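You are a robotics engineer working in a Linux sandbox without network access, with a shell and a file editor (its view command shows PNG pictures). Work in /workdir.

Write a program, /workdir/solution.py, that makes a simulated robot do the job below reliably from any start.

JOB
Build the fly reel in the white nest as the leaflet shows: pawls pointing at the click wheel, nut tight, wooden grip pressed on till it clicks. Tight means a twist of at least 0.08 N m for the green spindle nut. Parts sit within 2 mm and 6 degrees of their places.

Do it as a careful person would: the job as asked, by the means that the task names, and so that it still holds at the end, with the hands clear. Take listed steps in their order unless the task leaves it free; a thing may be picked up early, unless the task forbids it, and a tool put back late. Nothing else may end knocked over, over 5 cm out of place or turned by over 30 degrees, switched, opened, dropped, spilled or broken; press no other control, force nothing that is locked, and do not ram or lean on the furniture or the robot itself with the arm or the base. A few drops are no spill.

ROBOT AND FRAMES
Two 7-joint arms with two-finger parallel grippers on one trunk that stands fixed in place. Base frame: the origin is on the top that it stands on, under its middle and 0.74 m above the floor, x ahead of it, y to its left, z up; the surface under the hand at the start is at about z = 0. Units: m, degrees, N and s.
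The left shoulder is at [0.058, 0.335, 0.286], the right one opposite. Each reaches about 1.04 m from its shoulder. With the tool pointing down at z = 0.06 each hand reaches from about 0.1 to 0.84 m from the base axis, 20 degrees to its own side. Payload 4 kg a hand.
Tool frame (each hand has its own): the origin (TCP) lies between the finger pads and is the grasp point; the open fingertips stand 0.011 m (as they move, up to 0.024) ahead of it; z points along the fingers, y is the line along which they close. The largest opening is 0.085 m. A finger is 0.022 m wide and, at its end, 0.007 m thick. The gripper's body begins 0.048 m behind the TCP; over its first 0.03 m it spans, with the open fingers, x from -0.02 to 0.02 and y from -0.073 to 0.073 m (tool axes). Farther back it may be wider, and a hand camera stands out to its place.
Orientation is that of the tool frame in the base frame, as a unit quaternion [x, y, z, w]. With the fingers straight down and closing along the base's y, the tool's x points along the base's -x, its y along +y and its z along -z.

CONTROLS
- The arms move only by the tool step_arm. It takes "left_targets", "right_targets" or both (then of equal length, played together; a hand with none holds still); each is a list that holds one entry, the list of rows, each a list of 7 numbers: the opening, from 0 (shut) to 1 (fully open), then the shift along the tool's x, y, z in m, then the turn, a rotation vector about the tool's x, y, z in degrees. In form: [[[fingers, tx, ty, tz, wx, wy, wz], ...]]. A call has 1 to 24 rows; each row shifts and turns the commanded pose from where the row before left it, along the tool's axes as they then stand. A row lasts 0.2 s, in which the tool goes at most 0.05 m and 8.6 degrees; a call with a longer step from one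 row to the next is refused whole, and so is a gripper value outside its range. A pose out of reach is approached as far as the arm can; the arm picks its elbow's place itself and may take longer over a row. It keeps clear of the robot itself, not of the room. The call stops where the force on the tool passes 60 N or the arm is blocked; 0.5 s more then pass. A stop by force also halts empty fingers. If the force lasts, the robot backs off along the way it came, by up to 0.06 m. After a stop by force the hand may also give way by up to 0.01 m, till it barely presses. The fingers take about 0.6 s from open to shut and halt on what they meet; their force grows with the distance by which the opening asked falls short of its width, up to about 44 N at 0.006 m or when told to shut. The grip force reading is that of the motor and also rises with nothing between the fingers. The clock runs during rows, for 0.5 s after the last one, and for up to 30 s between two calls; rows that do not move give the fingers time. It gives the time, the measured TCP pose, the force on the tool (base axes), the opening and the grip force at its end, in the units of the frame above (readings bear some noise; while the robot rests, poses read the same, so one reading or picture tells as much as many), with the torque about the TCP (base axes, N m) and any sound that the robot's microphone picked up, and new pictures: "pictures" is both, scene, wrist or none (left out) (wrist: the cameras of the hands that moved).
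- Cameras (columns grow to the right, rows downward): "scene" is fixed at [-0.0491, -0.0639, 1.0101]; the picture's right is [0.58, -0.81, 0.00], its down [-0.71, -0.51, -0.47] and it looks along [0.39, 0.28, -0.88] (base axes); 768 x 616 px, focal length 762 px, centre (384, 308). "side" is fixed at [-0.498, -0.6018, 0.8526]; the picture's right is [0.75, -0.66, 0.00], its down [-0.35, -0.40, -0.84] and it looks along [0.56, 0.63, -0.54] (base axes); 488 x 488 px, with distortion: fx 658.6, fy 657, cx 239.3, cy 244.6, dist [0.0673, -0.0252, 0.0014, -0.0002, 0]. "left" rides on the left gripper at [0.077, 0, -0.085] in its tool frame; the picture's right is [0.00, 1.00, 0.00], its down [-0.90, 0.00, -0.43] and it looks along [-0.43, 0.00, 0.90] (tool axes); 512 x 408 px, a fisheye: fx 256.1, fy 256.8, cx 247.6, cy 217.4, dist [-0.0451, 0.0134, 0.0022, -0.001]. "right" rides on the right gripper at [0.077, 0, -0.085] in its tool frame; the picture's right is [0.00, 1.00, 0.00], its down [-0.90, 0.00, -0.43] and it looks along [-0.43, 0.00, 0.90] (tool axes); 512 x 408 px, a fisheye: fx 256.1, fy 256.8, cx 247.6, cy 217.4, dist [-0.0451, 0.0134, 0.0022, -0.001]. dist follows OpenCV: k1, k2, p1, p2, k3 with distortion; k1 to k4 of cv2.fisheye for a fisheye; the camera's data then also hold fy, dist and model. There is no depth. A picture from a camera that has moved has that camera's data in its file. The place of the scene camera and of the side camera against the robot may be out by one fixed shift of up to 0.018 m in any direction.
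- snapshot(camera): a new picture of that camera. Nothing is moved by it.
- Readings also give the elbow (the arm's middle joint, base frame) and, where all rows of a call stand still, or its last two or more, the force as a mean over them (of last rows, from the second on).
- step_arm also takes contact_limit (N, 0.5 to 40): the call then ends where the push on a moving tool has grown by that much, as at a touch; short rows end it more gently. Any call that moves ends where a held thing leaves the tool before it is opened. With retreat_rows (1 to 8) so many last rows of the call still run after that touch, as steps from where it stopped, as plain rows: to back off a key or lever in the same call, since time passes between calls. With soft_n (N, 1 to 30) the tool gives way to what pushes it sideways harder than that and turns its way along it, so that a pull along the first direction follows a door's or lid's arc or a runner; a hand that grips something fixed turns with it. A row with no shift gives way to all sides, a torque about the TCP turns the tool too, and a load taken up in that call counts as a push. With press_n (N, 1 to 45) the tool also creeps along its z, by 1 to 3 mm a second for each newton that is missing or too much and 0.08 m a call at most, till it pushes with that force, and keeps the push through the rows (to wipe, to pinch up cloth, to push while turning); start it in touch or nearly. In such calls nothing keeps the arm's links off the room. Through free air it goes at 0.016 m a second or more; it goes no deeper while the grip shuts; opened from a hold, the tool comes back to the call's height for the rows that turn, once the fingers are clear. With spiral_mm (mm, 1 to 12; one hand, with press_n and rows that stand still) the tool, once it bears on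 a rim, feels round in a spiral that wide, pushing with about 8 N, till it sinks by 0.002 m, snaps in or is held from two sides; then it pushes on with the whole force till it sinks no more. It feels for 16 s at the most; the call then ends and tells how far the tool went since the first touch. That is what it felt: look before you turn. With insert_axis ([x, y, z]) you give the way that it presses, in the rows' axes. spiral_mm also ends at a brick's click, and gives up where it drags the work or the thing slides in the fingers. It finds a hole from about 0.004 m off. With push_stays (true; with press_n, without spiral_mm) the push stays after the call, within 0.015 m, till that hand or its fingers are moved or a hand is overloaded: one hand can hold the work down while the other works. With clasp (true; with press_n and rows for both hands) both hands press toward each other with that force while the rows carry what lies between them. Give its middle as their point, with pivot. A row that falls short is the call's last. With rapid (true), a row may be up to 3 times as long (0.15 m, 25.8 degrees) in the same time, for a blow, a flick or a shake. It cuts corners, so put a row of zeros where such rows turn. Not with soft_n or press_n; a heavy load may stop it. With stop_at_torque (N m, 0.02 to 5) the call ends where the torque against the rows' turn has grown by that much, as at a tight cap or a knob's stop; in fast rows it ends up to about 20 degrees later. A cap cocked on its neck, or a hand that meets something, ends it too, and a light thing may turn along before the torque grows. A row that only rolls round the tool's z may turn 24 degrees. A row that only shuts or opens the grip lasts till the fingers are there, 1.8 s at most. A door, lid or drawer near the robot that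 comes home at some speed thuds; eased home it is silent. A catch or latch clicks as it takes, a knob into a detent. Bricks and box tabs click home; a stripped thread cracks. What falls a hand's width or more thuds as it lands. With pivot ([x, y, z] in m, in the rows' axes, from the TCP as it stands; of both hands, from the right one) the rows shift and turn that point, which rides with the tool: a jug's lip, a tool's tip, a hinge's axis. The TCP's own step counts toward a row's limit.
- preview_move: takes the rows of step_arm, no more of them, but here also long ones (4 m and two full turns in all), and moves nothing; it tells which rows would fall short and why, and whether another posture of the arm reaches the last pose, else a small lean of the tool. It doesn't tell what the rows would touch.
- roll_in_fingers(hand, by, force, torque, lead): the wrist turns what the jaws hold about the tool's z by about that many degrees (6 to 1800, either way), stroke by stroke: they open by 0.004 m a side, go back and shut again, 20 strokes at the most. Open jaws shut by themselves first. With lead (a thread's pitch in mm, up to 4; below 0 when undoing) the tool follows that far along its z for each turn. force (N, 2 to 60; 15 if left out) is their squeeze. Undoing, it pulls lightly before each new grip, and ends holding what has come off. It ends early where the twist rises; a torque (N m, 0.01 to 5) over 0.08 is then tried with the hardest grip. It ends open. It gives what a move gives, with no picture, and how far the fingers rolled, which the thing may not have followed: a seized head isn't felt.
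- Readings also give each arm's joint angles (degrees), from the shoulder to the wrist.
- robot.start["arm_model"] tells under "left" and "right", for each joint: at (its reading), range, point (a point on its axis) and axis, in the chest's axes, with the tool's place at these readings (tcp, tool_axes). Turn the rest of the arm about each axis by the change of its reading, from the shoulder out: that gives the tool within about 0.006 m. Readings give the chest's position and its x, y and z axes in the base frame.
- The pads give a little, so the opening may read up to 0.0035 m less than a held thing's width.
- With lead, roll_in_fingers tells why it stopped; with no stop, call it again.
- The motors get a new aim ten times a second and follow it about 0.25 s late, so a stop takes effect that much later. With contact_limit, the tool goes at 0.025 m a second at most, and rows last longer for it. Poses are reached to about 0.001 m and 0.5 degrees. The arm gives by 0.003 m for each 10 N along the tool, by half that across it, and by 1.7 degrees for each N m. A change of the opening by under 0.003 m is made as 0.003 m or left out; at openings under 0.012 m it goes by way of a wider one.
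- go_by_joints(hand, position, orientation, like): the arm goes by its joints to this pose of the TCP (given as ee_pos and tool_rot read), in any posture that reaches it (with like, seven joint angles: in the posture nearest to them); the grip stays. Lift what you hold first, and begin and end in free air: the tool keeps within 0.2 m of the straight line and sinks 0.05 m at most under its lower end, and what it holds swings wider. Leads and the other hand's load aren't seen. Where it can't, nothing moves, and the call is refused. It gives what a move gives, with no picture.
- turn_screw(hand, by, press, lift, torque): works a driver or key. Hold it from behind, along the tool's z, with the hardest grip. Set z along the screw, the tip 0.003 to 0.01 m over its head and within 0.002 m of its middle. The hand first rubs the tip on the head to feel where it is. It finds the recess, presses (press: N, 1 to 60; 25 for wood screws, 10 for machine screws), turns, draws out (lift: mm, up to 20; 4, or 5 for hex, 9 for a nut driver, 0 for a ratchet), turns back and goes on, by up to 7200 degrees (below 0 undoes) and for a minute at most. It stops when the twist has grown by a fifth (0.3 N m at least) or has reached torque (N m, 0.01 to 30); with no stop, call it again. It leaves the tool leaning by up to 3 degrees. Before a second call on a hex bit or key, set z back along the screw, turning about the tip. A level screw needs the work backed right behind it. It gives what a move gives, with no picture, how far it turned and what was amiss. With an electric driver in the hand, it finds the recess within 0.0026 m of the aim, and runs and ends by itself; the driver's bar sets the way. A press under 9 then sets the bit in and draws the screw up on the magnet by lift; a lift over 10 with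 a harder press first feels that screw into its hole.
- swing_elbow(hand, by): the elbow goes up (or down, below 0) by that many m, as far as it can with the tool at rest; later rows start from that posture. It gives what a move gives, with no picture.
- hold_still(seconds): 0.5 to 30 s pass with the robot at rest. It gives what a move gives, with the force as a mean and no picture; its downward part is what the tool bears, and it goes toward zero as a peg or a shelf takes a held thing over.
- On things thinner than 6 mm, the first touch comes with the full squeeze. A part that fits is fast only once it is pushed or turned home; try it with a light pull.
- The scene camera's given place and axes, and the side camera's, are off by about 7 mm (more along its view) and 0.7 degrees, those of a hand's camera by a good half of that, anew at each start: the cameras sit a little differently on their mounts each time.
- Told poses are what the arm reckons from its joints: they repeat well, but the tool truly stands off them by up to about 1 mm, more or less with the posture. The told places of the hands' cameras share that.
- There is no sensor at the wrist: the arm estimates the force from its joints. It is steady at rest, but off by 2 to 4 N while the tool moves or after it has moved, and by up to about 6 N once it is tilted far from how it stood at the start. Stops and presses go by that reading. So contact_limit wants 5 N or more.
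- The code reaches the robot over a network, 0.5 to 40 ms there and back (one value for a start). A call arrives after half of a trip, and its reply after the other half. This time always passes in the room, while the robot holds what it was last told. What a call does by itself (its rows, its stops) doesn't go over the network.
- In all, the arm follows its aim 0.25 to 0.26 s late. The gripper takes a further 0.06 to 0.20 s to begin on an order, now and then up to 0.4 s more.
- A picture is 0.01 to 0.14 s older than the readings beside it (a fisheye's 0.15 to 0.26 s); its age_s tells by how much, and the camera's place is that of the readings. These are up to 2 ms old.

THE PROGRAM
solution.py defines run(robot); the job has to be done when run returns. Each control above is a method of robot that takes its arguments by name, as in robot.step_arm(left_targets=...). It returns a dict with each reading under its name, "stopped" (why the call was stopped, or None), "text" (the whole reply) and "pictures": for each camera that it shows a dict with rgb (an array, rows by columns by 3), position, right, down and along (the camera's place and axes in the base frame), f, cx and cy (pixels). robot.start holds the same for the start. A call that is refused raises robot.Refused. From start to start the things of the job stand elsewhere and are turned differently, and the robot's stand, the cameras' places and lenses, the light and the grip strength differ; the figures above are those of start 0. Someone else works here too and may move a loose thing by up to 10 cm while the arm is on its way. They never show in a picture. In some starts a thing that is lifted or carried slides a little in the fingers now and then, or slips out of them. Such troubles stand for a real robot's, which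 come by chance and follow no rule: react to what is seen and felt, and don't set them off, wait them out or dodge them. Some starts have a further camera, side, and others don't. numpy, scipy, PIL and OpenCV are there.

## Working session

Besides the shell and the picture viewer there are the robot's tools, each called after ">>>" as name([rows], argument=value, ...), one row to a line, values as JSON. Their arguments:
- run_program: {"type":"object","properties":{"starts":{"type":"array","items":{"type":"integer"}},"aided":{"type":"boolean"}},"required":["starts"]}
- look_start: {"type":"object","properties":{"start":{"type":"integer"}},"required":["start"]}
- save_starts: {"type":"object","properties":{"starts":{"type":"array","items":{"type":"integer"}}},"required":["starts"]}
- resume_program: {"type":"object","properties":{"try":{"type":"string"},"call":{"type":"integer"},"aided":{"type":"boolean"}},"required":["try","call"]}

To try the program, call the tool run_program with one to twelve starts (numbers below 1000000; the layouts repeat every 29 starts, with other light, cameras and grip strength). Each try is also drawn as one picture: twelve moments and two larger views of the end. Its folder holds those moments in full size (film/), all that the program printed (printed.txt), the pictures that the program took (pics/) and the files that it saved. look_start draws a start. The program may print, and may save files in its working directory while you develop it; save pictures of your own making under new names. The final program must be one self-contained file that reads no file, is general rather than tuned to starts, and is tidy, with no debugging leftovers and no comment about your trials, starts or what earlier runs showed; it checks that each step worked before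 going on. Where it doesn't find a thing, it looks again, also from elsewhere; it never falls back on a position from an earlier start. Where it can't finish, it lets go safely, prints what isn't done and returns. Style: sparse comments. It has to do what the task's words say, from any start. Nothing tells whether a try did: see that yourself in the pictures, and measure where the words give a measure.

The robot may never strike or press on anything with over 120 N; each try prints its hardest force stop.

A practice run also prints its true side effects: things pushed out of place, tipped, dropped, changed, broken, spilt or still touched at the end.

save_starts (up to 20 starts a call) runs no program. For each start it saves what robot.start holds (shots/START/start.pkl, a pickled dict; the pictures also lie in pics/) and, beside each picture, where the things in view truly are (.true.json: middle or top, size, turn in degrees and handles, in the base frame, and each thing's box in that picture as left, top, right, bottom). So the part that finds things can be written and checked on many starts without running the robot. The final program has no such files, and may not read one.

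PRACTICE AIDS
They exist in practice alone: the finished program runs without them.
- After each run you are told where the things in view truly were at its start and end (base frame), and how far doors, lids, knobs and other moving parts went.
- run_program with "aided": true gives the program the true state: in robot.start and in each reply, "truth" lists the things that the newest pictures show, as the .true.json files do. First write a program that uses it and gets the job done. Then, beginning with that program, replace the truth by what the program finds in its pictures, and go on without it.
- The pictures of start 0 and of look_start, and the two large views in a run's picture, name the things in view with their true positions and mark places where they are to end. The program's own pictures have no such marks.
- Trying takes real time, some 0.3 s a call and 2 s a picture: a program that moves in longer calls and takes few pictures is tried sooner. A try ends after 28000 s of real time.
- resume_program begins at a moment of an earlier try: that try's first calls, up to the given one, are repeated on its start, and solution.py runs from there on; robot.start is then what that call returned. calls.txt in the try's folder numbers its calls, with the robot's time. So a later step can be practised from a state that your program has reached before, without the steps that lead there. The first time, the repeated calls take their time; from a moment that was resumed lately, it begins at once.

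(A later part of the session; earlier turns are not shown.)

```bash
cd /workdir && cat mk.sh && wc -l src/*.py && cat src/a_core.py
```

```text
#!/bin/sh
# mk.sh | mk.sh final | mk.sh resume RUN STATE
cd /workdir
if [ "$1" = final ]; then cat src/a_core.py src/b_parts.py src/c_cell.py src/d_job.py | grep -v '# dev$' > solution.py
else cat src/a_core.py src/b_parts.py src/c_cell.py src/dev_keep.py src/d_job.py > solution.py; fi
if [ "$1" = resume ]; then python3 - "$2" "$3" <<'PY'
import sys,glob,pickle,base64,zlib
f=sorted(glob.glob(f'runs/{sys.argv[1]}*/states.pkl'))[-1]
label,n,b=pickle.load(open(f,'rb'))[int(sys.argv[2])]
open('solution.py','a').write(f'\nRESUME=({n},{base64.b64encode(zlib.compress(b))!r})\n')
print('resume',f.split('/')[1],'call',n,label)
PY
fi
python3 -c "import solution" && wc -l solution.py
  419 src/a_core.py
  323 src/b_parts.py
  310 src/c_cell.py
  631 src/d_job.py
   38 src/dev_exp.py
   74 src/dev_keep.py
   15 src/dev_survey.py
 1810 total
"""Builds the fly reel in the white nest, in the leaflet's order."""
import itertools
import math
from dataclasses import dataclass, field, replace

import cv2
import numpy as np
from scipy.optimize import least_squares
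from scipy.spatial import cKDTree
from scipy.spatial.transform import Rotation

MM = 0.001
UP = np.array([0.0, 0.0, 1.0])

# Nest axes: x towards the frame's foot, y to the left. Sizes in m.
SCREWS = np.array([[60, 58, 6.4], [60, -58, 6.4], [-60, -58, 6.4], [-60, 58, 6.4]]) * MM
PEGS = np.array([[51.6, 10.6], [51.6, -10.6], [-16.6, 52.8], [-16.6, -52.8], [-57, 0]]) * MM
PLATE_TOP = 6 * MM
SEAT = np.array([-2.4 * MM, 0, PLATE_TOP])
TRAVEL_Z = 0.105
WRIST = 0.31  # behind the TCP
STIFFNESS = 2000.0  # of the arm along the tool, in N/m
SAG = 0.11 * MM  # how far the hand gives outwards for each N that it pushes down


class Trouble(Exception):
    """A step that cannot be finished."""


    """A part is not where or as it should be; the step starts over."""


def wrap(deg):
    return (deg + 180.0) % 360.0 - 180.0


def heading(v):
    return math.degrees(math.atan2(v[1], v[0]))


def toward(deg):
    return np.array([math.cos(math.radians(deg)), math.sin(math.radians(deg)), 0.0])


def rot_z(deg):
    c, s, _ = toward(deg)
    return np.array([[c, -s, 0], [s, c, 0], [0, 0, 1.0]])


def rot_y(deg):
    c, s, _ = toward(deg)
    return np.array([[c, 0, s], [0, 1.0, 0], [-s, 0, c]])


def flat(v):
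    return float(np.hypot(v[0], v[1]))


def at_height(p, z):
    return np.array([p[0], p[1], z])


@dataclass
class Pose:
    p: np.ndarray
    R: np.ndarray

    def __matmul__(self, other):
        if isinstance(other, Pose):
            return Pose(self.p + self.R @ other.p, self.R @ other.R)
        return np.asarray(other, float) @ self.R.T + self.p

    def inv(self):
        return Pose(-self.R.T @ self.p, self.R.T)

    def shifted(self, d):
        return Pose(self.p + d, self.R)

    @property
    def yaw(self):
        return heading(self.R[:, 0])


def placed(p, yaw=0.0):
    return Pose(np.array(p, float), rot_z(yaw))


def raised(pose, by):
    return pose.shifted(UP * by)


def hand_pose(p, az, lean=0.0):
    """Fingers down, the camera on the side az; a lean above 0 lowers the camera."""
    return Pose(np.array(p, float), rot_z(az) @ rot_y(lean) @ np.diag([1.0, -1.0, -1.0]))


def hand_angles(pose):
    az = heading(pose.R[:, 1]) + 90.0
    return az, math.degrees(math.atan2(-pose.R[2, 0], -pose.R[2, 2]))


def nudged(pose, six):
    return pose @ Pose(np.asarray(six[:3]), Rotation.from_rotvec(six[3:]).as_matrix())


def tip_reach(width):
    """How far the fingertips stand ahead of the TCP."""
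    return float(np.interp(width, [0, 0.017, 0.03, 0.051, 0.085], [0.0242, 0.0242, 0.0235, 0.0209, 0.0113]))


class View:
    """A picture of a hand's fisheye camera."""

    def __init__(self, picture, fix, gains):
        axes = np.array([picture['right'], picture['down'], picture['along']], float).T
        self.told = Pose(np.array(picture['position'], float), Rotation.from_matrix(axes).as_matrix())
        self.pose = nudged(self.told, fix)
        self.rgb = picture['rgb'].astype(np.float32) * np.float32(gains)
        self.f = np.array([picture['f'], picture.get('fy', picture['f'])])
        self.c = np.array([picture['cx'], picture['cy']])
        self.k = np.r_[np.asarray(picture['dist'], float)[3::-1], 1.0]

    def project(self, points, pose=None):
        pose = pose or self.pose
        q = (np.asarray(points, float) - pose.p) @ pose.R
        r = np.hypot(q[..., 0], q[..., 1]) + 1e-12
        t = np.arctan2(r, q[..., 2])
        return q[..., :2] * (t * np.polyval(self.k, t * t) / r)[..., None] * self.f + self.c

    def sees(self, points, edge=6):
        uv = self.project(points)
        h, w = self.rgb.shape[:2]
        inside = (uv[..., 0] > edge) & (uv[..., 0] < w - edge) & (uv[..., 1] > edge) & (uv[..., 1] < h - edge)
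        return inside & (np.linalg.norm((uv - self.c) / self.f, axis=-1) < 0.97)

    def sample(self, points, image=None):
        uv = self.project(points).astype(np.float32)
        image = self.rgb if image is None else image
        grid = uv.reshape(-1, uv.shape[-2], 2)
        out = cv2.remap(image, grid[..., 0], grid[..., 1], cv2.INTER_LINEAR, borderMode=cv2.BORDER_REPLICATE)
        return out.reshape(uv.shape[:-1] + image.shape[2:])


def plan_grid(centre, half, step):
    g = np.arange(-round(half / step), round(half / step) + 1) * step
    x, y = np.meshgrid(g, g)
    return np.stack([x, y, np.zeros_like(x)], -1) + centre


def disc(radius):
    return cv2.getStructuringElement(cv2.MORPH_ELLIPSE, (2 * radius + 1, 2 * radius + 1))


class Arm:
    def __init__(self, robot, side):
        self.robot, self.side = robot, side
        self.sign = 1.0 if side == 'left' else -1.0
        self.shoulder = np.array(robot.start['chest position']) + robot.start['arm_model'][side]['point'][1]
        self.fix = np.zeros(6)
        self.gains = np.ones(3)
        self.mounts = []
        self.opening = 0.085
        self.parked = False
        self.nest = None
        self.heard = ''
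        self.read(robot.start)
        self.aim, self.steady = self.pose, 0

    def read(self, reply):
        self.reply = reply
        self.pose = Pose(np.array(reply[self.side + '_ee_pos']),
                         Rotation.from_quat(reply[self.side + '_tool_rot']).as_matrix())
        self.width = reply[self.side + '_grip_width']
        self.force = np.array(reply[self.side + '_wrist_force'])
        self.joints = reply[self.side + '_joint angles']
        self.heard += str(reply.get('heard') or '')

    def slack(self, pose):
        """How far the wrist is from the nearest and the farthest that the elbow allows."""
        stretch = np.linalg.norm(pose @ [0, 0, -WRIST] - self.shoulder)
        return min(stretch - 0.243, 0.722 - stretch)

    def twist(self, pose):
        """The camera's side against the arm's direction; the wrist cannot go round through 180."""
        return wrap(hand_angles(pose)[0] - heading(pose.p - self.shoulder))

    def rows(self, poses, step=0.045, turn=8.0, start=None):
        rows, last = [], start or self.aim
        for goal in poses:
            (az0, lean0), (az1, lean1) = hand_angles(last), hand_angles(goal)
            swing = wrap(az1 - az0)
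            n = max(1, math.ceil(max(np.linalg.norm(goal.p - last.p) / step, math.hypot(swing, lean1 - lean0) / turn)))
            first = last
            for k in np.arange(1, n + 1) / n:
                pose = goal if k == 1 else hand_pose(first.p + k * (goal.p - first.p), az0 + k * swing,
                                                     lean0 + k * (lean1 - lean0))
                d = last.inv() @ pose
                rows.append([min(1.0, self.opening / 0.085), *d.p, *Rotation.from_matrix(d.R).as_rotvec(degrees=True)])
                last = pose
        return [[float(v) for v in row] for row in rows]

    def can_follow(self, poses):
        rows = self.rows(poses, step=0.15, turn=45.0)
        if len(rows) > 24:
            rows = self.rows(poses, step=0.5, turn=90.0)
        text = self.robot.preview_move(**{self.side + '_targets': [rows]})['text']
        if 'short' in text: print('   preview', len(rows), text[:260])  # dev
        return 'short' not in text

    def move(self, *poses, step=0.045, rest=0, look=False, loaded=False, **options):
        """Goes through the poses; tells whether the hand got there."""
        rows = self.rows(poses, step) + [[min(1.0, self.opening / 0.085)] + [0.0] * 6] * max(rest, 2 * look)
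        goal = poses[-1] if poses else self.aim
        self.parked = False
        for i in range(0, len(rows), 24):
            if look and i + 24 >= len(rows):
                options['pictures'] = 'wrist'
            self.read(self.robot.step_arm(**{self.side + '_targets': [rows[i:i + 24]]}, **options))
            short = self.reply['stopped'] or 'out of reach' in self.reply['text']
            if short:
                break
        miss = goal.inv() @ self.pose
        there = not short and np.linalg.norm(miss.p) < 0.007 and np.trace(miss.R) > 2.997
        if short and 'contact_limit' in options:
            self.aim, self.steady = Pose(at_height(goal.p, self.pose.p[2]), goal.R), min(self.steady, 2)
        elif not short and (loaded or 'contact_limit' in options):
            self.aim = goal
        elif there:
            # The commanded pose is only reckoned; the readings pull that reckoning into line.
            self.steady += 1
            share = max(1 / (self.steady + 1), 0.15) * (np.linalg.norm(self.force) < 4 or self.steady < 3)
            self.aim = nudged(goal, share * np.r_[miss.p, Rotation.from_matrix(miss.R).as_rotvec()])
        else:
            print('   SHORT', goal.p * 1000, np.round(hand_angles(goal)), self.pose.p * 1000, np.round(hand_angles(self.pose)), self.force, self.joints, extras(self.reply))  # dev
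            self.follow()
        return there

    def follow(self, reply=None):
        """Takes the measured pose as the commanded one, after a move that the robot led itself."""
        self.read(reply or self.reply)
        self.aim, self.steady = self.pose, 0

    @property
    def wrist_over(self):
        return self.joints[5] < 0 or abs(self.joints[4]) > 120

    @property
    def cramped(self):
        return self.wrist_over or self.joints[1] < 5 or abs(self.joints[2]) > 70

    def unwind(self, pose):
        """Goes by the joints to a pose in free air, with the elbow upright."""
        outward = heading(pose.p - self.shoulder)
        upright = [-self.sign * outward, 20, 0, 85, 0, 75, -self.sign * self.twist(pose)]
        stages = [(pose, upright)]
        if self.wrist_over:
            # The wrist comes back over only while the hand is nearly in line with the forearm.
            level = Pose(pose.p, rot_z(outward) @ rot_y(-45) @ rot_z(-outward) @ pose.R)
            stages[:0] = [(level, list(self.joints)), (level, upright)]
        for goal, like in stages:
            try:
                self.follow(self.robot.go_by_joints(hand=self.side, position=goal.p.tolist(), like=like,
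                                                    orientation=Rotation.from_matrix(goal.R).as_quat().tolist()))
            except self.robot.Refused:
                print(f'The {self.side} arm keeps its posture.')
            print('   unwound', self.joints)  # dev

    def feel_round(self):
        """Lets the held part search for its hole with a light push."""
        self.follow(self.robot.step_arm(**{self.side + '_targets': [[[0.0] * 7] * 3]}, press_n=8, spiral_mm=3))
        print('   spiral', extras(self.reply), self.force)  # dev
        for _ in range(3):
            if self.force[2] > 3:
                self.move(raised(self.aim, self.force[2] / STIFFNESS), rest=1)
                self.follow()

    def view(self):
        picture = (self.reply.get('pictures') or {}).get(self.side)
        if picture is None or self.reply['stopped']:
            self.move(rest=1)
            picture = self.robot.snapshot(camera=self.side)['pictures'][self.side]
        view = View(picture, self.fix, self.gains)
        view.truth = self.reply.get('truth')  # dev
        mount = view.told.inv() @ self.pose
        self.mounts.append(np.r_[mount.p, Rotation.from_matrix(mount.R).as_rotvec()])
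        view.hand = nudged(view.told, np.median(self.mounts, axis=0))
        return view

    def look(self, *poses, **options):
        self.move(*poses, look=True, **options)
        return self.view()

    def jaws(self, opening, look=False):
        self.opening = opening
        self.move(rest=6, look=look)

    def spread(self, gap):
        """Sets the fingertips for pushing. Asked a little wider, the jaws stay put and do not readjust as a load splays them."""
        self.jaws(gap)
        self.opening = self.width + 0.0014 if gap else 0.0

    def ease(self):
        """Takes back the part of the last push that the hand could not follow."""
        if self.pose.p[2] > self.aim.p[2] + MM:
            self.move(Pose(at_height(self.aim.p, self.pose.p[2]), self.aim.R))

    def press(self, top, enough):
        """Pushes straight down in steps, the fingertips towards the height top; gives how far above it they last bore."""
        start, idle, gap, seat = self.aim, self.force[2], self.width, top + tip_reach(self.width)
        inward = toward(heading(self.shoulder - start.p))
        push, gain, missing = 0.0, math.inf, self.pose.p[2] - seat
        while push < 50 and missing > -0.004 and self.aim.p[2] > seat - 0.04 and not enough(missing, gain, push):
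            step = min(0.004, (54 - push) / STIFFNESS)
            lean = SAG * (push + 0.5 * step * STIFFNESS) * inward
            self.move(Pose(at_height(start.p + lean, self.aim.p[2] - step), start.R), rest=1, loaded=True)
            print('    push', round(self.force[2] - idle, 1), round((self.pose.p[2] - seat) * 1000, 1), (self.pose.p - start.p)[:2] * 1000, self.force[:2], round(self.width * 1000, 1), self.heard)  # dev
            if self.reply['stopped'] or self.width > gap + 0.0035:
                break
            push, gain, missing = self.force[2] - idle, seat + missing - self.pose.p[2], self.pose.p[2] - seat
        self.move(Pose(at_height(start.p, self.pose.p[2]), start.R), step=0.008, loaded=True)
        return missing

    def turning(self, start, goal, fresh):
        """Poses that turn the hand on the spot to the goal's orientation, the way the wrist can go."""
        now = self.twist(start)
        if fresh:
            guess = -self.sign * self.joints[6] / 0.8
            now = guess + wrap(now - guess)
        (az0, lean0), (az1, lean1) = hand_angles(start), hand_angles(goal)
        drift = wrap(heading(goal.p - self.shoulder) - heading(start.p - self.shoulder))
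        swing = self.twist(goal) + drift - now
        if abs(now + wrap(swing) - drift) < 190:
            swing = min(swing, wrap(swing), key=abs)
        n = max(1, math.ceil(abs(swing) / 90))
        return [hand_pose(start.p, az0 + swing * k / n, lean0 + (lean1 - lean0) * k / n) for k in range(1, n + 1)]


def screw_spots(view, points):
    """Where the picture shows the nest's dark screw heads near these points."""
    grey = view.rgb.mean(2)
    dark = (grey < 0.55 * cv2.morphologyEx(grey, cv2.MORPH_CLOSE, disc(11))).astype(np.uint8)
    _, labels, stats, centres = cv2.connectedComponentsWithStats(dark)
    rows, columns = np.indices(grey.shape)
    found = {}
    for j, point in enumerate(points):
        scale = view.f[0] / np.linalg.norm(point - view.pose.p)
        if not view.sees(point, 12):
            continue
        off = np.linalg.norm(centres - view.project(point), axis=1)
        area = stats[:, 4] / (math.pi * (0.004 * scale) ** 2)
        off[(area < 0.3) | (area > 1.7)] = 1e9
        if off.min() > 0.02 * scale:
            continue
        core = (labels == off.argmin()).astype(np.uint8)
        patch = cv2.dilate(core, disc(2))
        around = grey[cv2.dilate(patch, disc(1)) > patch]
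        if around.min() > 0.65 * np.median(around):
            light, low = 0.9 * np.median(around), 1.2 * np.percentile(grey[core > 0], 30)
            weight = np.clip((light - grey) / (light - low), 0, 1) * patch
            found[j] = np.array([(weight * columns).sum(), (weight * rows).sum()]) / weight.sum()
    return found


def find_nest(view):
    grid = plan_grid(at_height(view.pose.p, SCREWS[0, 2]), 0.42, 0.0015)
    grey = view.sample(grid).mean(2) * view.sees(grid)
    light = cv2.morphologyEx(grey, cv2.MORPH_CLOSE, disc(6))
    dark = (grey < 0.62 * light) & (light > 0.7 * np.percentile(grey, 95))
    _, _, stats, centres = cv2.connectedComponentsWithStats(dark.astype(np.uint8))
    spots = [grid[0, 0] + np.r_[c * 0.0015, 0] for c, s in zip(centres, stats) if 8 < s[4] < 70 and max(s[2:4]) < 14]
    if len(spots) < 3:
        return None
    spots = np.array(spots)
    inner = plan_grid(UP * PLATE_TOP, 0.045, 0.005)
    best = (0, None)
    for a, b in itertools.permutations(spots, 2):
        if abs(flat(a - b) - 0.118) > 0.009:
            continue
        yaw = heading(a - b) - 90
        nest = placed(at_height((a + b) / 2 - 0.06 * toward(yaw), 0), yaw)
        hits = (np.linalg.norm((nest @ SCREWS)[:, None] - spots, axis=2).min(1) < 0.008).sum()
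        face = view.sample(nest @ inner).mean(2)
        if hits < 3 or np.percentile(face, 20) < 0.8 * np.median(face):
            continue
        score = hits + np.median(face) / 100
        if score > best[0]:
            best = (score, nest)
    return best[1]


def peg_shade(views, nest):
    """How much darker the plate is where this pose of the nest has its pegs."""
    feet = np.c_[PEGS, np.full(len(PEGS), PLATE_TOP + 2 * MM)][:, None] + plan_grid(0, 0.002, 0.001).reshape(-1, 3)
    shade = []
    for view in views:
        grey = view.rgb.mean(2)
        ratio = grey / (cv2.morphologyEx(grey, cv2.MORPH_CLOSE, disc(14)) + 1)
        shade.append(1 - view.sample(nest @ feet, ratio).mean(1))
    return np.median(shade, axis=0).mean()


def fit_mount(views, nest):
    """The camera's true seat on the hand and the nest's pose, from the screws in several pictures."""
    def misses(x, seen):
        screws = placed(at_height(x[6:8], 0), x[8]) @ SCREWS
        out = [v.project(screws[j], nudged(v.told, x[:6])) - uv for v, spots in seen for j, uv in spots.items()]
        return np.r_[np.ravel(out), x[:3] * 40, x[3:6] * 20]

    x = np.r_[np.zeros(6), nest.p[:2], nest.yaw]
    for _ in range(2):
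        for view in views:
            view.pose = nudged(view.told, x[:6])
        seen = [(v, screw_spots(v, placed(at_height(x[6:8], 0), x[8]) @ SCREWS)) for v in views]
        if sum(len(spots) >= 3 for _, spots in seen) < 3:
            return None
        fit = least_squares(misses, x, args=(seen,), loss='soft_l1', f_scale=0.5, x_scale=[MM] * 8 + [0.1])
        x = fit.x
    return x[:6], placed(at_height(x[6:8], 0), x[8]), float(np.percentile(np.abs(fit.fun), 80))
```

```bash
cd /workdir && cat src/b_parts.py
```

```text
def ring(radius, *heights, at=(0, 0), n=32):
    """Circles round an upright axis; sizes in mm."""
    circle = np.array([toward(360 * k / n) for k in range(n)]) * radius + [*at, 0]
    return np.vstack([circle + UP * z for z in heights]) * MM


def block(xs, ys, zs):
    return np.array(list(itertools.product(xs, ys, zs))) * MM


def twice(cloud):
    return [cloud, cloud * [-1, -1, 1]]


@dataclass(eq=False)
class Kind:
    """A part: convex pieces, each with the colour mix in which it stands out, and how it is held."""
    name: str
    pieces: list
    radius: float = 0.0
    top: float = 0.0
    tint: tuple = None
    width: float = 0.0
    hold_z: float = 0.0
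    hold_x: float = 0.0
    hold_y: float = 0.0
    hold_back: float = 0.0  # along the fingers' width, away from x
    sides: tuple = tuple(range(0, 360, 15))
    turns: bool = False
    bulk: np.ndarray = None
    least: float = 0.3
    sharp: list = None  # the pieces whose edges tell the pose best
    laid: Pose = field(default_factory=lambda: placed([0, 0, 0]))  # the upright part's axes
    righting: tuple = None  # the hand's lean and shift, the turn, and the kind that this makes of it

    def __post_init__(self):
        self.points = np.vstack([cloud for cloud, _ in self.pieces])
        if self.bulk is None:
            self.bulk = self.points[::3]
        self.extent = float(np.linalg.norm(self.bulk[:, :2], axis=1).max())


GREY = np.ones(3) / 120
GREEN = np.array([-0.5, 1, -0.5]) / 30
BRONZE = np.array([1, 0, -1]) / 55
BRASS = np.array([0.5, 0.5, -1]) / 35
RED = np.array([1, -2, 1]) / 55
LIT_RED = np.array([1, -0.9, 0.3]) / 55
BLUE = np.array([0.6, -1.6, 1]) / 30
BROWN = np.array([1, -1, 0]) / 25 - GREY / 2
STEEL = np.array([1, -0.4, 0]) / 50

# Part axes: z up through the hole, x towards the foot, tip, blade, pin or wide end.
FLOOR = 4 * MM
PAWL_PIN = np.array([0, -23.2, 0]) * MM
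SPRING_POST = np.array([-22.3, -31.2, 0]) * MM
GRIP_PIN = np.array([38.2, 0, 0]) * MM
GRIP_LENGTH = 25 * MM
PIN_TIPS = [np.vstack([ring(r, z, at=at, n=12), ring(0.7, z + 1.1, at=at, n=12)]) for at, r, z in (
    (PAWL_PIN[:2] / MM, 1.85, 12), (SPRING_POST[:2] / MM, 1.85, 12), ((15.9, -28), 1.2, 10.4), ((15.9, -34.3), 1.2, 10.4))]
PAWL_TOP = np.vstack([ring(6, 8), block([10.3], [0], [8])])
NUT_BODY = np.vstack([ring(7.5, 0), ring(10.8, 2.5, 11.3), ring(5, 13.7)])
GRIP_HALVES = [ring(6.15, 0, 13), np.vstack([ring(6.15, 13), ring(7.6, 22), ring(6, 24.3), ring(2, 25)])]
HALF_TURN = placed([0, 0, 0], 180)
UPSIDE_DOWN = Pose(UP * 14.6 * MM, rot_y(180))
LAID = Pose(np.array([-12.5, 0, 6.1]) * MM, rot_y(86))

WEIGHT = ring(5.2, 25.2, 30, at=-GRIP_PIN[:2] / MM)
PIN = ring(2, 31, 39, at=GRIP_PIN[:2] / MM, n=12)

FRAME = Kind('frame', [(ring(50, 0, 10, n=72), GREEN), (ring(48.1, 9.8, n=72), -GREY), (ring(6.5, 4.1), STEEL),
                       (block([51, 62], [-5.5, 5.5], [0, 30]), GREEN)]
             + [(pin, STEEL) for tip in PIN_TIPS for pin in twice(tip)],
             0.05, 0.01, (-0.54, 0.27), width=0.008, hold_z=0.033, turns=True, least=0.25,
             bulk=np.vstack([ring(50, 10, n=60), ring(2, 20, 40, 60, n=4), block([52], [-5, 5], [30]),
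                             block([66], range(-35, 36, 7), [20, 38])] + [p[::4] for t in PIN_TIPS for p in twice(t)]))
WHEEL = Kind('click wheel', [(ring(11.4, 0, 7), BRONZE), (ring(11.4, 7), BRONZE), (ring(4.15, 7), -BRONZE)],
             0.012, 0.007, (0.33, 0.41), width=0.023, hold_z=0.0018)
PAWL = Kind('pawl', [(np.vstack([PAWL_TOP, PAWL_TOP * [1, 1, 0]]), RED), (PAWL_TOP, RED), (ring(2.2, 8), -RED)],
            0.006, 0.008, (0.8, 0.08), width=0.012, hold_z=0.0045, hold_back=0.004, sides=(165, 180, 150, -25), turns=True,
            sharp=[(np.vstack([PAWL_TOP, block([10.6], [0], [8])]), LIT_RED)])
SPRING = Kind('spring', [(ring(5.5, 0, 8), BLUE - GREY / 3), (ring(5.5, 8), BLUE), (ring(2.3, 8), -GREY),
                         (block([6, 42], [-0.8, 0.8], [0, 8]), BLUE - GREY / 3)],
              0.0055, 0.008, (-0.21, -0.38), width=0.011, hold_z=0.0045, sides=(0, 15, -15), turns=True,
              bulk=np.vstack([ring(5.5, 8, n=10), block(range(6, 43, 6), [0], [8])]))
BEARING = Kind('bearing', [(ring(7.9, 8), GREY), (ring(4.1, 8), -GREY)],
               0.008, 0.008, (0.04, 0.05), width=0.016, hold_z=0.0018, least=0.5)
SPACER = Kind('spacer', [(ring(7, 0, 14), BRASS), (ring(7, 14), GREY), (ring(4.2, 14), -GREY)],
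              0.007, 0.014, (0.12, 0.44), width=0.0136, hold_z=0.003, least=0.4)
SPOOL = Kind('spool', [(ring(49, 25.2, n=72), GREY), (ring(4.5, 35.2), -GREY), (WEIGHT, BRASS),
                       (ring(5, 25.2, 27.4, at=GRIP_PIN[:2] / MM), BRASS)]
             + [(ring(3.5, 25.5, at=26 * toward(a)[:2], n=12), BRONZE - GREY) for a in range(15, 360, 30)],
             0.049, 0.025, width=0.023, hold_z=0.027, turns=True, least=0.4,
             bulk=np.vstack([ring(49, 12, 25, n=48), ring(11, 34, n=8), WEIGHT[::4], PIN[::3]]))
NUT = Kind('nut', [(NUT_BODY, GREEN - GREY / 3), (ring(10.8, 11.3), GREEN)],
           0.011, 0.012, (-0.56, 0.29), width=0.0215, hold_z=0.003, sharp=[(NUT_BODY, GREEN)])
GRIP = Kind('grip', [(half, BROWN) for half in GRIP_HALVES], 0.0077, 0.02, (0.33, 0.17), width=0.015, hold_z=0.012)
LYING_GRIP = Kind('grip', [(LAID @ half, BROWN) for half in GRIP_HALVES], 0.007, 0.008, GRIP.tint, width=0.015,
                  hold_z=0.0012, hold_x=0.0095, sides=(180, 165, 195), turns=True, righting=(-55, 0.0, 86, GRIP))
SCREW = Kind('screw', [(ring(4, 0), -GREY)], 0.005)
RUSTY = Kind('rusty bearing', [(ring(11, 0, 11), BROWN), (ring(4, 11), -GREY)], 0.011, 0.011)


def on_its_side(kind, pieces, roll=0.0):
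    """The kind as it may lie after a fall, x along its hole. Turned most of the way, it drops back on its foot."""
    laid = Pose(np.array([-kind.top / 2, 0, kind.width / 2]), rot_y(90) @ rot_z(roll))
    pieces = [(laid @ cloud, mix) for cloud, mix in pieces]
    across = np.vstack([cloud for cloud, _ in pieces])[:, 1]
    return Kind(kind.name, pieces, (kind.top + kind.width) / 4, 0.7 * kind.width, kind.tint, width=np.ptp(across),
                hold_y=(across.min() + across.max()) / 2, hold_z=-0.0015 if kind is SPRING else 0.0013, sides=(0,), turns=True,
                laid=laid, righting=(0, 0.012 - kind.top / 2, 60, kind))


LYING_WHEEL = on_its_side(WHEEL, WHEEL.pieces[:1])
LYING_PAWL = on_its_side(PAWL, PAWL.pieces[:1], 54.4)
LYING_SPRING = on_its_side(SPRING, SPRING.pieces[::3], 83.6)
LYING_BEARING = on_its_side(BEARING, [(ring(8, 0, 8), GREY)])
LYING_SPACER = replace(on_its_side(SPACER, SPACER.pieces[:1]), tint=(0.2, 0.72))
LYING_NUT = on_its_side(NUT, NUT.pieces[:1])
UPTURNED_NUT = replace(NUT, pieces=[(UPSIDE_DOWN @ NUT_BODY, GREEN - GREY / 3), (ring(10.8, 12.1), GREEN)],
                       hold_z=0.004, laid=UPSIDE_DOWN, righting=(20, 0.005, 80, LYING_NUT))
FALLEN = [LYING_WHEEL, LYING_PAWL, LYING_SPRING, LYING_BEARING, LYING_SPACER, LYING_NUT, UPTURNED_NUT]
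ALIKE_BOTH_WAYS = [SPOOL, LYING_WHEEL, LYING_BEARING, LYING_SPACER]
AS_LAID_OUT = {kind.name: kind for kind in (FRAME, WHEEL, PAWL, SPRING, BEARING, SPACER, SPOOL, NUT, LYING_GRIP)}


class Outline:
    """The edges that a part at this pose would have in a picture."""

    def __init__(self, pieces, view, pose):
        points, normals, mixes = [], [], []
        for cloud, mix in pieces:
            corners = view.project(pose @ cloud).astype(np.float32)
            loop = cv2.convexHull(corners, returnPoints=False)[:, 0]
            loop = np.r_[loop, loop[0]]
            sides = np.diff(corners[loop], axis=0)
            lengths = np.linalg.norm(sides, axis=1) + 1e-9
            ends = np.cumsum(lengths)
            stops = np.linspace(0, ends[-1], int(np.clip(ends[-1] / 1.5, 8, 120)), endpoint=False)
            i = np.searchsorted(ends, stops, side='right')
            rest = ((ends[i] - stops) / lengths[i])[:, None]
            points.append(rest * cloud[loop[i]] + (1 - rest) * cloud[loop[i + 1]])
            normals.append(sides[i, ::-1] * [1, -1] / lengths[i, None])
            mixes.append(np.tile(mix, (len(stops), 1)))
        points = np.vstack(points)
        self.view, self.normals, self.mixes = view, np.vstack(normals), np.vstack(mixes)
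        self.uv = view.project(pose @ points)
        self.seen = view.sees(pose @ points, 3)
        moves = [*np.eye(3), np.cross(UP, points) * math.radians(1)]
        self.slopes = np.stack([(view.project(pose @ (points + 1e-4 * d)) - self.uv) / 1e-4 for d in moves])

    def shade(self, uv):
        rgb = cv2.remap(self.view.rgb, uv.astype(np.float32), None, cv2.INTER_LINEAR, borderMode=cv2.BORDER_REPLICATE)
        return (rgb * self.mixes).sum(-1)

    def support(self, moves, gap=1.0):
        """For each move (x, y, z, turn), how well the picture bears out each edge point."""
        uv = self.uv + np.tensordot(moves, self.slopes, 1)
        return np.tanh(self.shade(uv - gap * self.normals) - self.shade(uv + gap * self.normals)) * self.seen


def fit(kind, views, pose, span=0.003, swing=0.0, backlit=False):
    """The pose near the given one whose outline fits the pictures best, and its score (1 at most)."""
    def best_move(start, moves, gap):
        outlines = [Outline(kind.pieces, view, start) for view in views]
        support = np.hstack([outline.support(moves, gap) for outline in outlines])
        score = (np.maximum(support, -0.5 * support) if backlit else support).mean(1)
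        move = moves[score.argmax()]
        return float(score.max()), start @ placed(move[:3], move[3])

    pixel = min(np.linalg.norm(view.pose.p - pose.p) / view.f[0] for view in views)
    step = min(1.5 * pixel, span)
    turn = min(12.0, math.degrees(2 * step / max(np.abs(cloud[:, :2]).max() for cloud, _ in kind.pieces)))
    shifts = plan_grid(0, span, step).reshape(-1, 3)
    moves = np.c_[shifts, np.zeros(len(shifts))]
    count = math.ceil(swing / turn) if kind.turns else 0
    score, pose = max((best_move(pose @ placed([0, 0, 0], k * turn), moves, 1.6) for k in range(-count, count + 1)),
                      key=lambda found: found[0])
    five = np.linspace(-1, 1, 5)
    moves = np.array(list(itertools.product(five * step, five * step, [0], five * turn if kind.turns else [0])))
    for scale in (1, 0.4, 0.15):
        score, pose = best_move(pose, moves * scale, 1.0)
    return pose, score


def polish(kind, view, pose):
    """Sets a fitted outline on the picture's edges to a fraction of a pixel."""
    steps = np.linspace(-2.5, 2.5, 11)
    for _ in range(3):
        outline = Outline(kind.sharp or kind.pieces, view, pose)
        shades = outline.shade(outline.uv + steps[:, None, None] * outline.normals)
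        edges = np.maximum(shades[:-1] - shades[1:], 1e-6) ** 2
        offsets = (steps[1:] - 0.25) @ edges / edges.sum(0)
        trust = np.sqrt(np.minimum(edges.sum(0) / np.percentile(edges.sum(0), 60), 1))
        slopes = np.c_[(outline.slopes[[0, 1, 3]] * outline.normals).sum(-1).T, np.ones(len(trust))]
        x, y, turn, _ = least_squares(lambda move: trust * (slopes @ move - offsets), np.zeros(4),
                                      loss='soft_l1', f_scale=0.3, x_scale=[MM, MM, 1, 1]).x
        pose = pose @ placed([x, y, 0], turn)
    return pose


def unturned(pose, expected):
    """The fingers shade a pawl too much to tell small turns."""
    return Pose(pose.p, expected.R) if abs(wrap(pose.yaw - expected.yaw)) < 8 else pose


def tints(rgb):
    return -np.diff(np.log(rgb + 8), axis=-1)


def peaks(image, least, apart):
    tops = (image > least) & (image >= cv2.dilate(image, disc(apart)))
    centres = cv2.connectedComponentsWithStats(tops.astype(np.uint8))[3][1:]
    return sorted(np.round(centres[:, ::-1]).astype(int).tolist(), key=lambda at: -image[tuple(at)])


def band(image, inner, outer):
    """The mean of the image over a ring round each pixel."""
    r = np.linalg.norm(plan_grid(0, math.ceil(outer), 1), axis=2)
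    kernel = np.float32((r >= inner) & (r <= outer))
    return cv2.filter2D(np.float32(image), -1, kernel / kernel.sum())


def spot(kind, view, centre, half):
    """Places round the centre where the picture has this part's colour and size."""
    grid = plan_grid(at_height(centre, centre[2] + kind.top), half, MM)
    rgb = view.sample(grid)
    tint, r = tints(rgb), kind.radius / MM
    if kind is BEARING:
        grey = np.log(rgb.mean(2) + 8)
        face = band(grey, 5, 7)
        likeness = np.minimum(face - band(grey, 0, 2.5), 5 * (face - band(grey, 9, 11)) + 0.2)
        likeness *= 2 * (band(np.linalg.norm(tint - kind.tint, axis=2), 5, 7) < 0.13)
    elif kind is LYING_BEARING:
        grey = np.log(rgb.mean(2) + 8)
        likeness = 1.5 * (band(grey, 0, 4) - band(grey, 11, 14)) * (band(np.linalg.norm(tint - kind.tint, axis=2), 0, 4) < 0.13)
    elif kind is SPOOL:
        holes = tint.sum(2) > 0.42
        likeness = 4 * (band(holes, 24, 28) - band(holes, 30, 35) - band(holes, 14, 21))
    else:
        alike = np.linalg.norm(tint - kind.tint, axis=2) < 0.05 + 0.27 * np.linalg.norm(kind.tint)
        likeness = band(alike, 0, r) - band(alike, r + 5, r + 8)
    return [grid[i, j] - UP * kind.top for i, j in peaks(likeness * view.sees(grid), 0.35, max(8, round(r)))[:12]]


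def pin_side(view, pose):
    """The spool's pose, turned half round if x points to the counterweight, whose top is of one even shade."""
    face = plan_grid(0, 3.3 * MM, 0.6 * MM).reshape(-1, 3)
    faces = face[np.linalg.norm(face, axis=1) < 3.4 * MM] + plan_grid(UP * 0.03, 0.8 * MM, 0.8 * MM).reshape(-1, 1, 3)
    unevenness = []
    for side in (GRIP_PIN, -GRIP_PIN):
        rgb = view.sample(pose @ (faces + side))
        brass = (tints(rgb)[..., 1] > 0.25).mean(1) > 0.5
        unevenness.append(np.log(rgb[..., :2].mean(2) + 8).std(1)[brass].min(initial=0.03))
    return pose @ HALF_TURN if unevenness[0] < unevenness[1] else pose


@dataclass(eq=False)
class Part:
    kind: Kind
    pose: Pose
    score: float = 0.0
    failed: list = field(default_factory=list)  # hand poses that did not get it
    haunts: list = field(default_factory=list)  # sightings that a closer look did not bear out
    stops: list = field(default_factory=list)  # where it has been set down
    slides: int = 0
    slant: np.ndarray = 0.0  # of the line in which it was sighted, for each m of height


def hole_shade(view, foot):
    """How light the middle of the nut's underside is against the collar round it."""
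    shifts = plan_grid(0, 1.6 * MM, 0.8 * MM).reshape(-1, 1, 3)
    hole, collar = (view.sample(foot @ (ring(r, 0, n=16) + shifts))[..., 1] + 5 for r in (1.3, 5.5))
    return float((hole.mean(1) / np.percentile(collar, 25, axis=1)).min())


def way_round(nut, view):
    """The nut as sighted or end for end, by whether its hole shows."""
    kind = {NUT: UPTURNED_NUT, UPTURNED_NUT: NUT}.get(nut.kind, nut.kind)
    other = Part(kind, *fit(kind, [view], nut.pose @ HALF_TURN, 0.003, 12))
    facing, averted = sorted((nut, other), key=lambda way: ((way.pose @ way.kind.laid).inv() @ view.pose.p)[2])
    return facing if hole_shade(view, facing.pose @ facing.kind.laid) < 0.6 else averted


def identify(kind, view, p, fallen=()):
    """Fits a part of this kind, turned any way, to a spot of the picture; fallen are other ways it may lie."""
    if kind is SPOOL:
        centred = fit(kind, [view], placed(p), 0.004, 15)[0]
        pose = max((centred @ placed([0, 0, 0], a) for a in range(0, 180, 30)),
                   key=lambda turned: Outline(kind.pieces, view, turned).support(np.zeros((1, 4))).mean())
        return Part(kind, *fit(kind, [view], pin_side(view, pose), 0.002))
    if kind is FRAME:
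        rivals = [Part(kind, *fit(kind, [view], fit(kind, [view], placed(p), 0.012)[0], 0.002, 180))]
    else:
        rivals = [Part(kind, *fit(kind, [view], placed(p), 0.007, 180))]
    if kind in (FRAME, LYING_GRIP):
        rivals.append(Part(kind, *fit(kind, [view], rivals[0].pose @ HALF_TURN, 0.002, 10)))
    if kind is LYING_GRIP:
        away = at_height(p - view.pose.p, 0) / (view.pose.p[2] - p[2])
        rivals += [Part(rival, *fit(rival, [view], placed(p - lift * away), 0.006))
                   for rival, lift in ((GRIP, 0.005), (RUSTY, 0.0))]
    rivals += [Part(rival, *fit(rival, [view], placed(p), 0.007, 180)) for rival in fallen]
    best = max(rivals, key=lambda rival: rival.score - 0.04 * (rival.kind in fallen))
    return way_round(best, view) if kind is NUT and fallen else best


def perch(part, views):
    """The part's pose, raised along its line of sight to where the pictures agree; it may have landed on something."""
    def agreement(z):
        scores = sorted(fit(part.kind, [view], part.pose.shifted(z * part.slant), 0.0005)[1] for view in views)
        return np.mean(scores[-4:]) - 0.03 * (z > 0)

    return part.pose.shifted(max([0.0, *np.arange(0.003, 0.016, 0.0015)], key=agreement) * part.slant)


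def overlap(a, b):
    """Whether a takes up b's place or stands in the line in which b was sighted."""
    higher = a.pose.p[2] + a.kind.top - b.pose.p[2] - b.kind.top
    return (flat(a.pose.p - b.pose.p) < a.kind.radius + b.kind.radius - 0.003
            or flat(a.pose.p - b.pose.p - higher * b.slant) < a.kind.radius
            or np.linalg.norm((a.pose @ a.kind.bulk - b.pose.p)[:, :2], axis=1).min() < b.kind.radius - 0.001)
```

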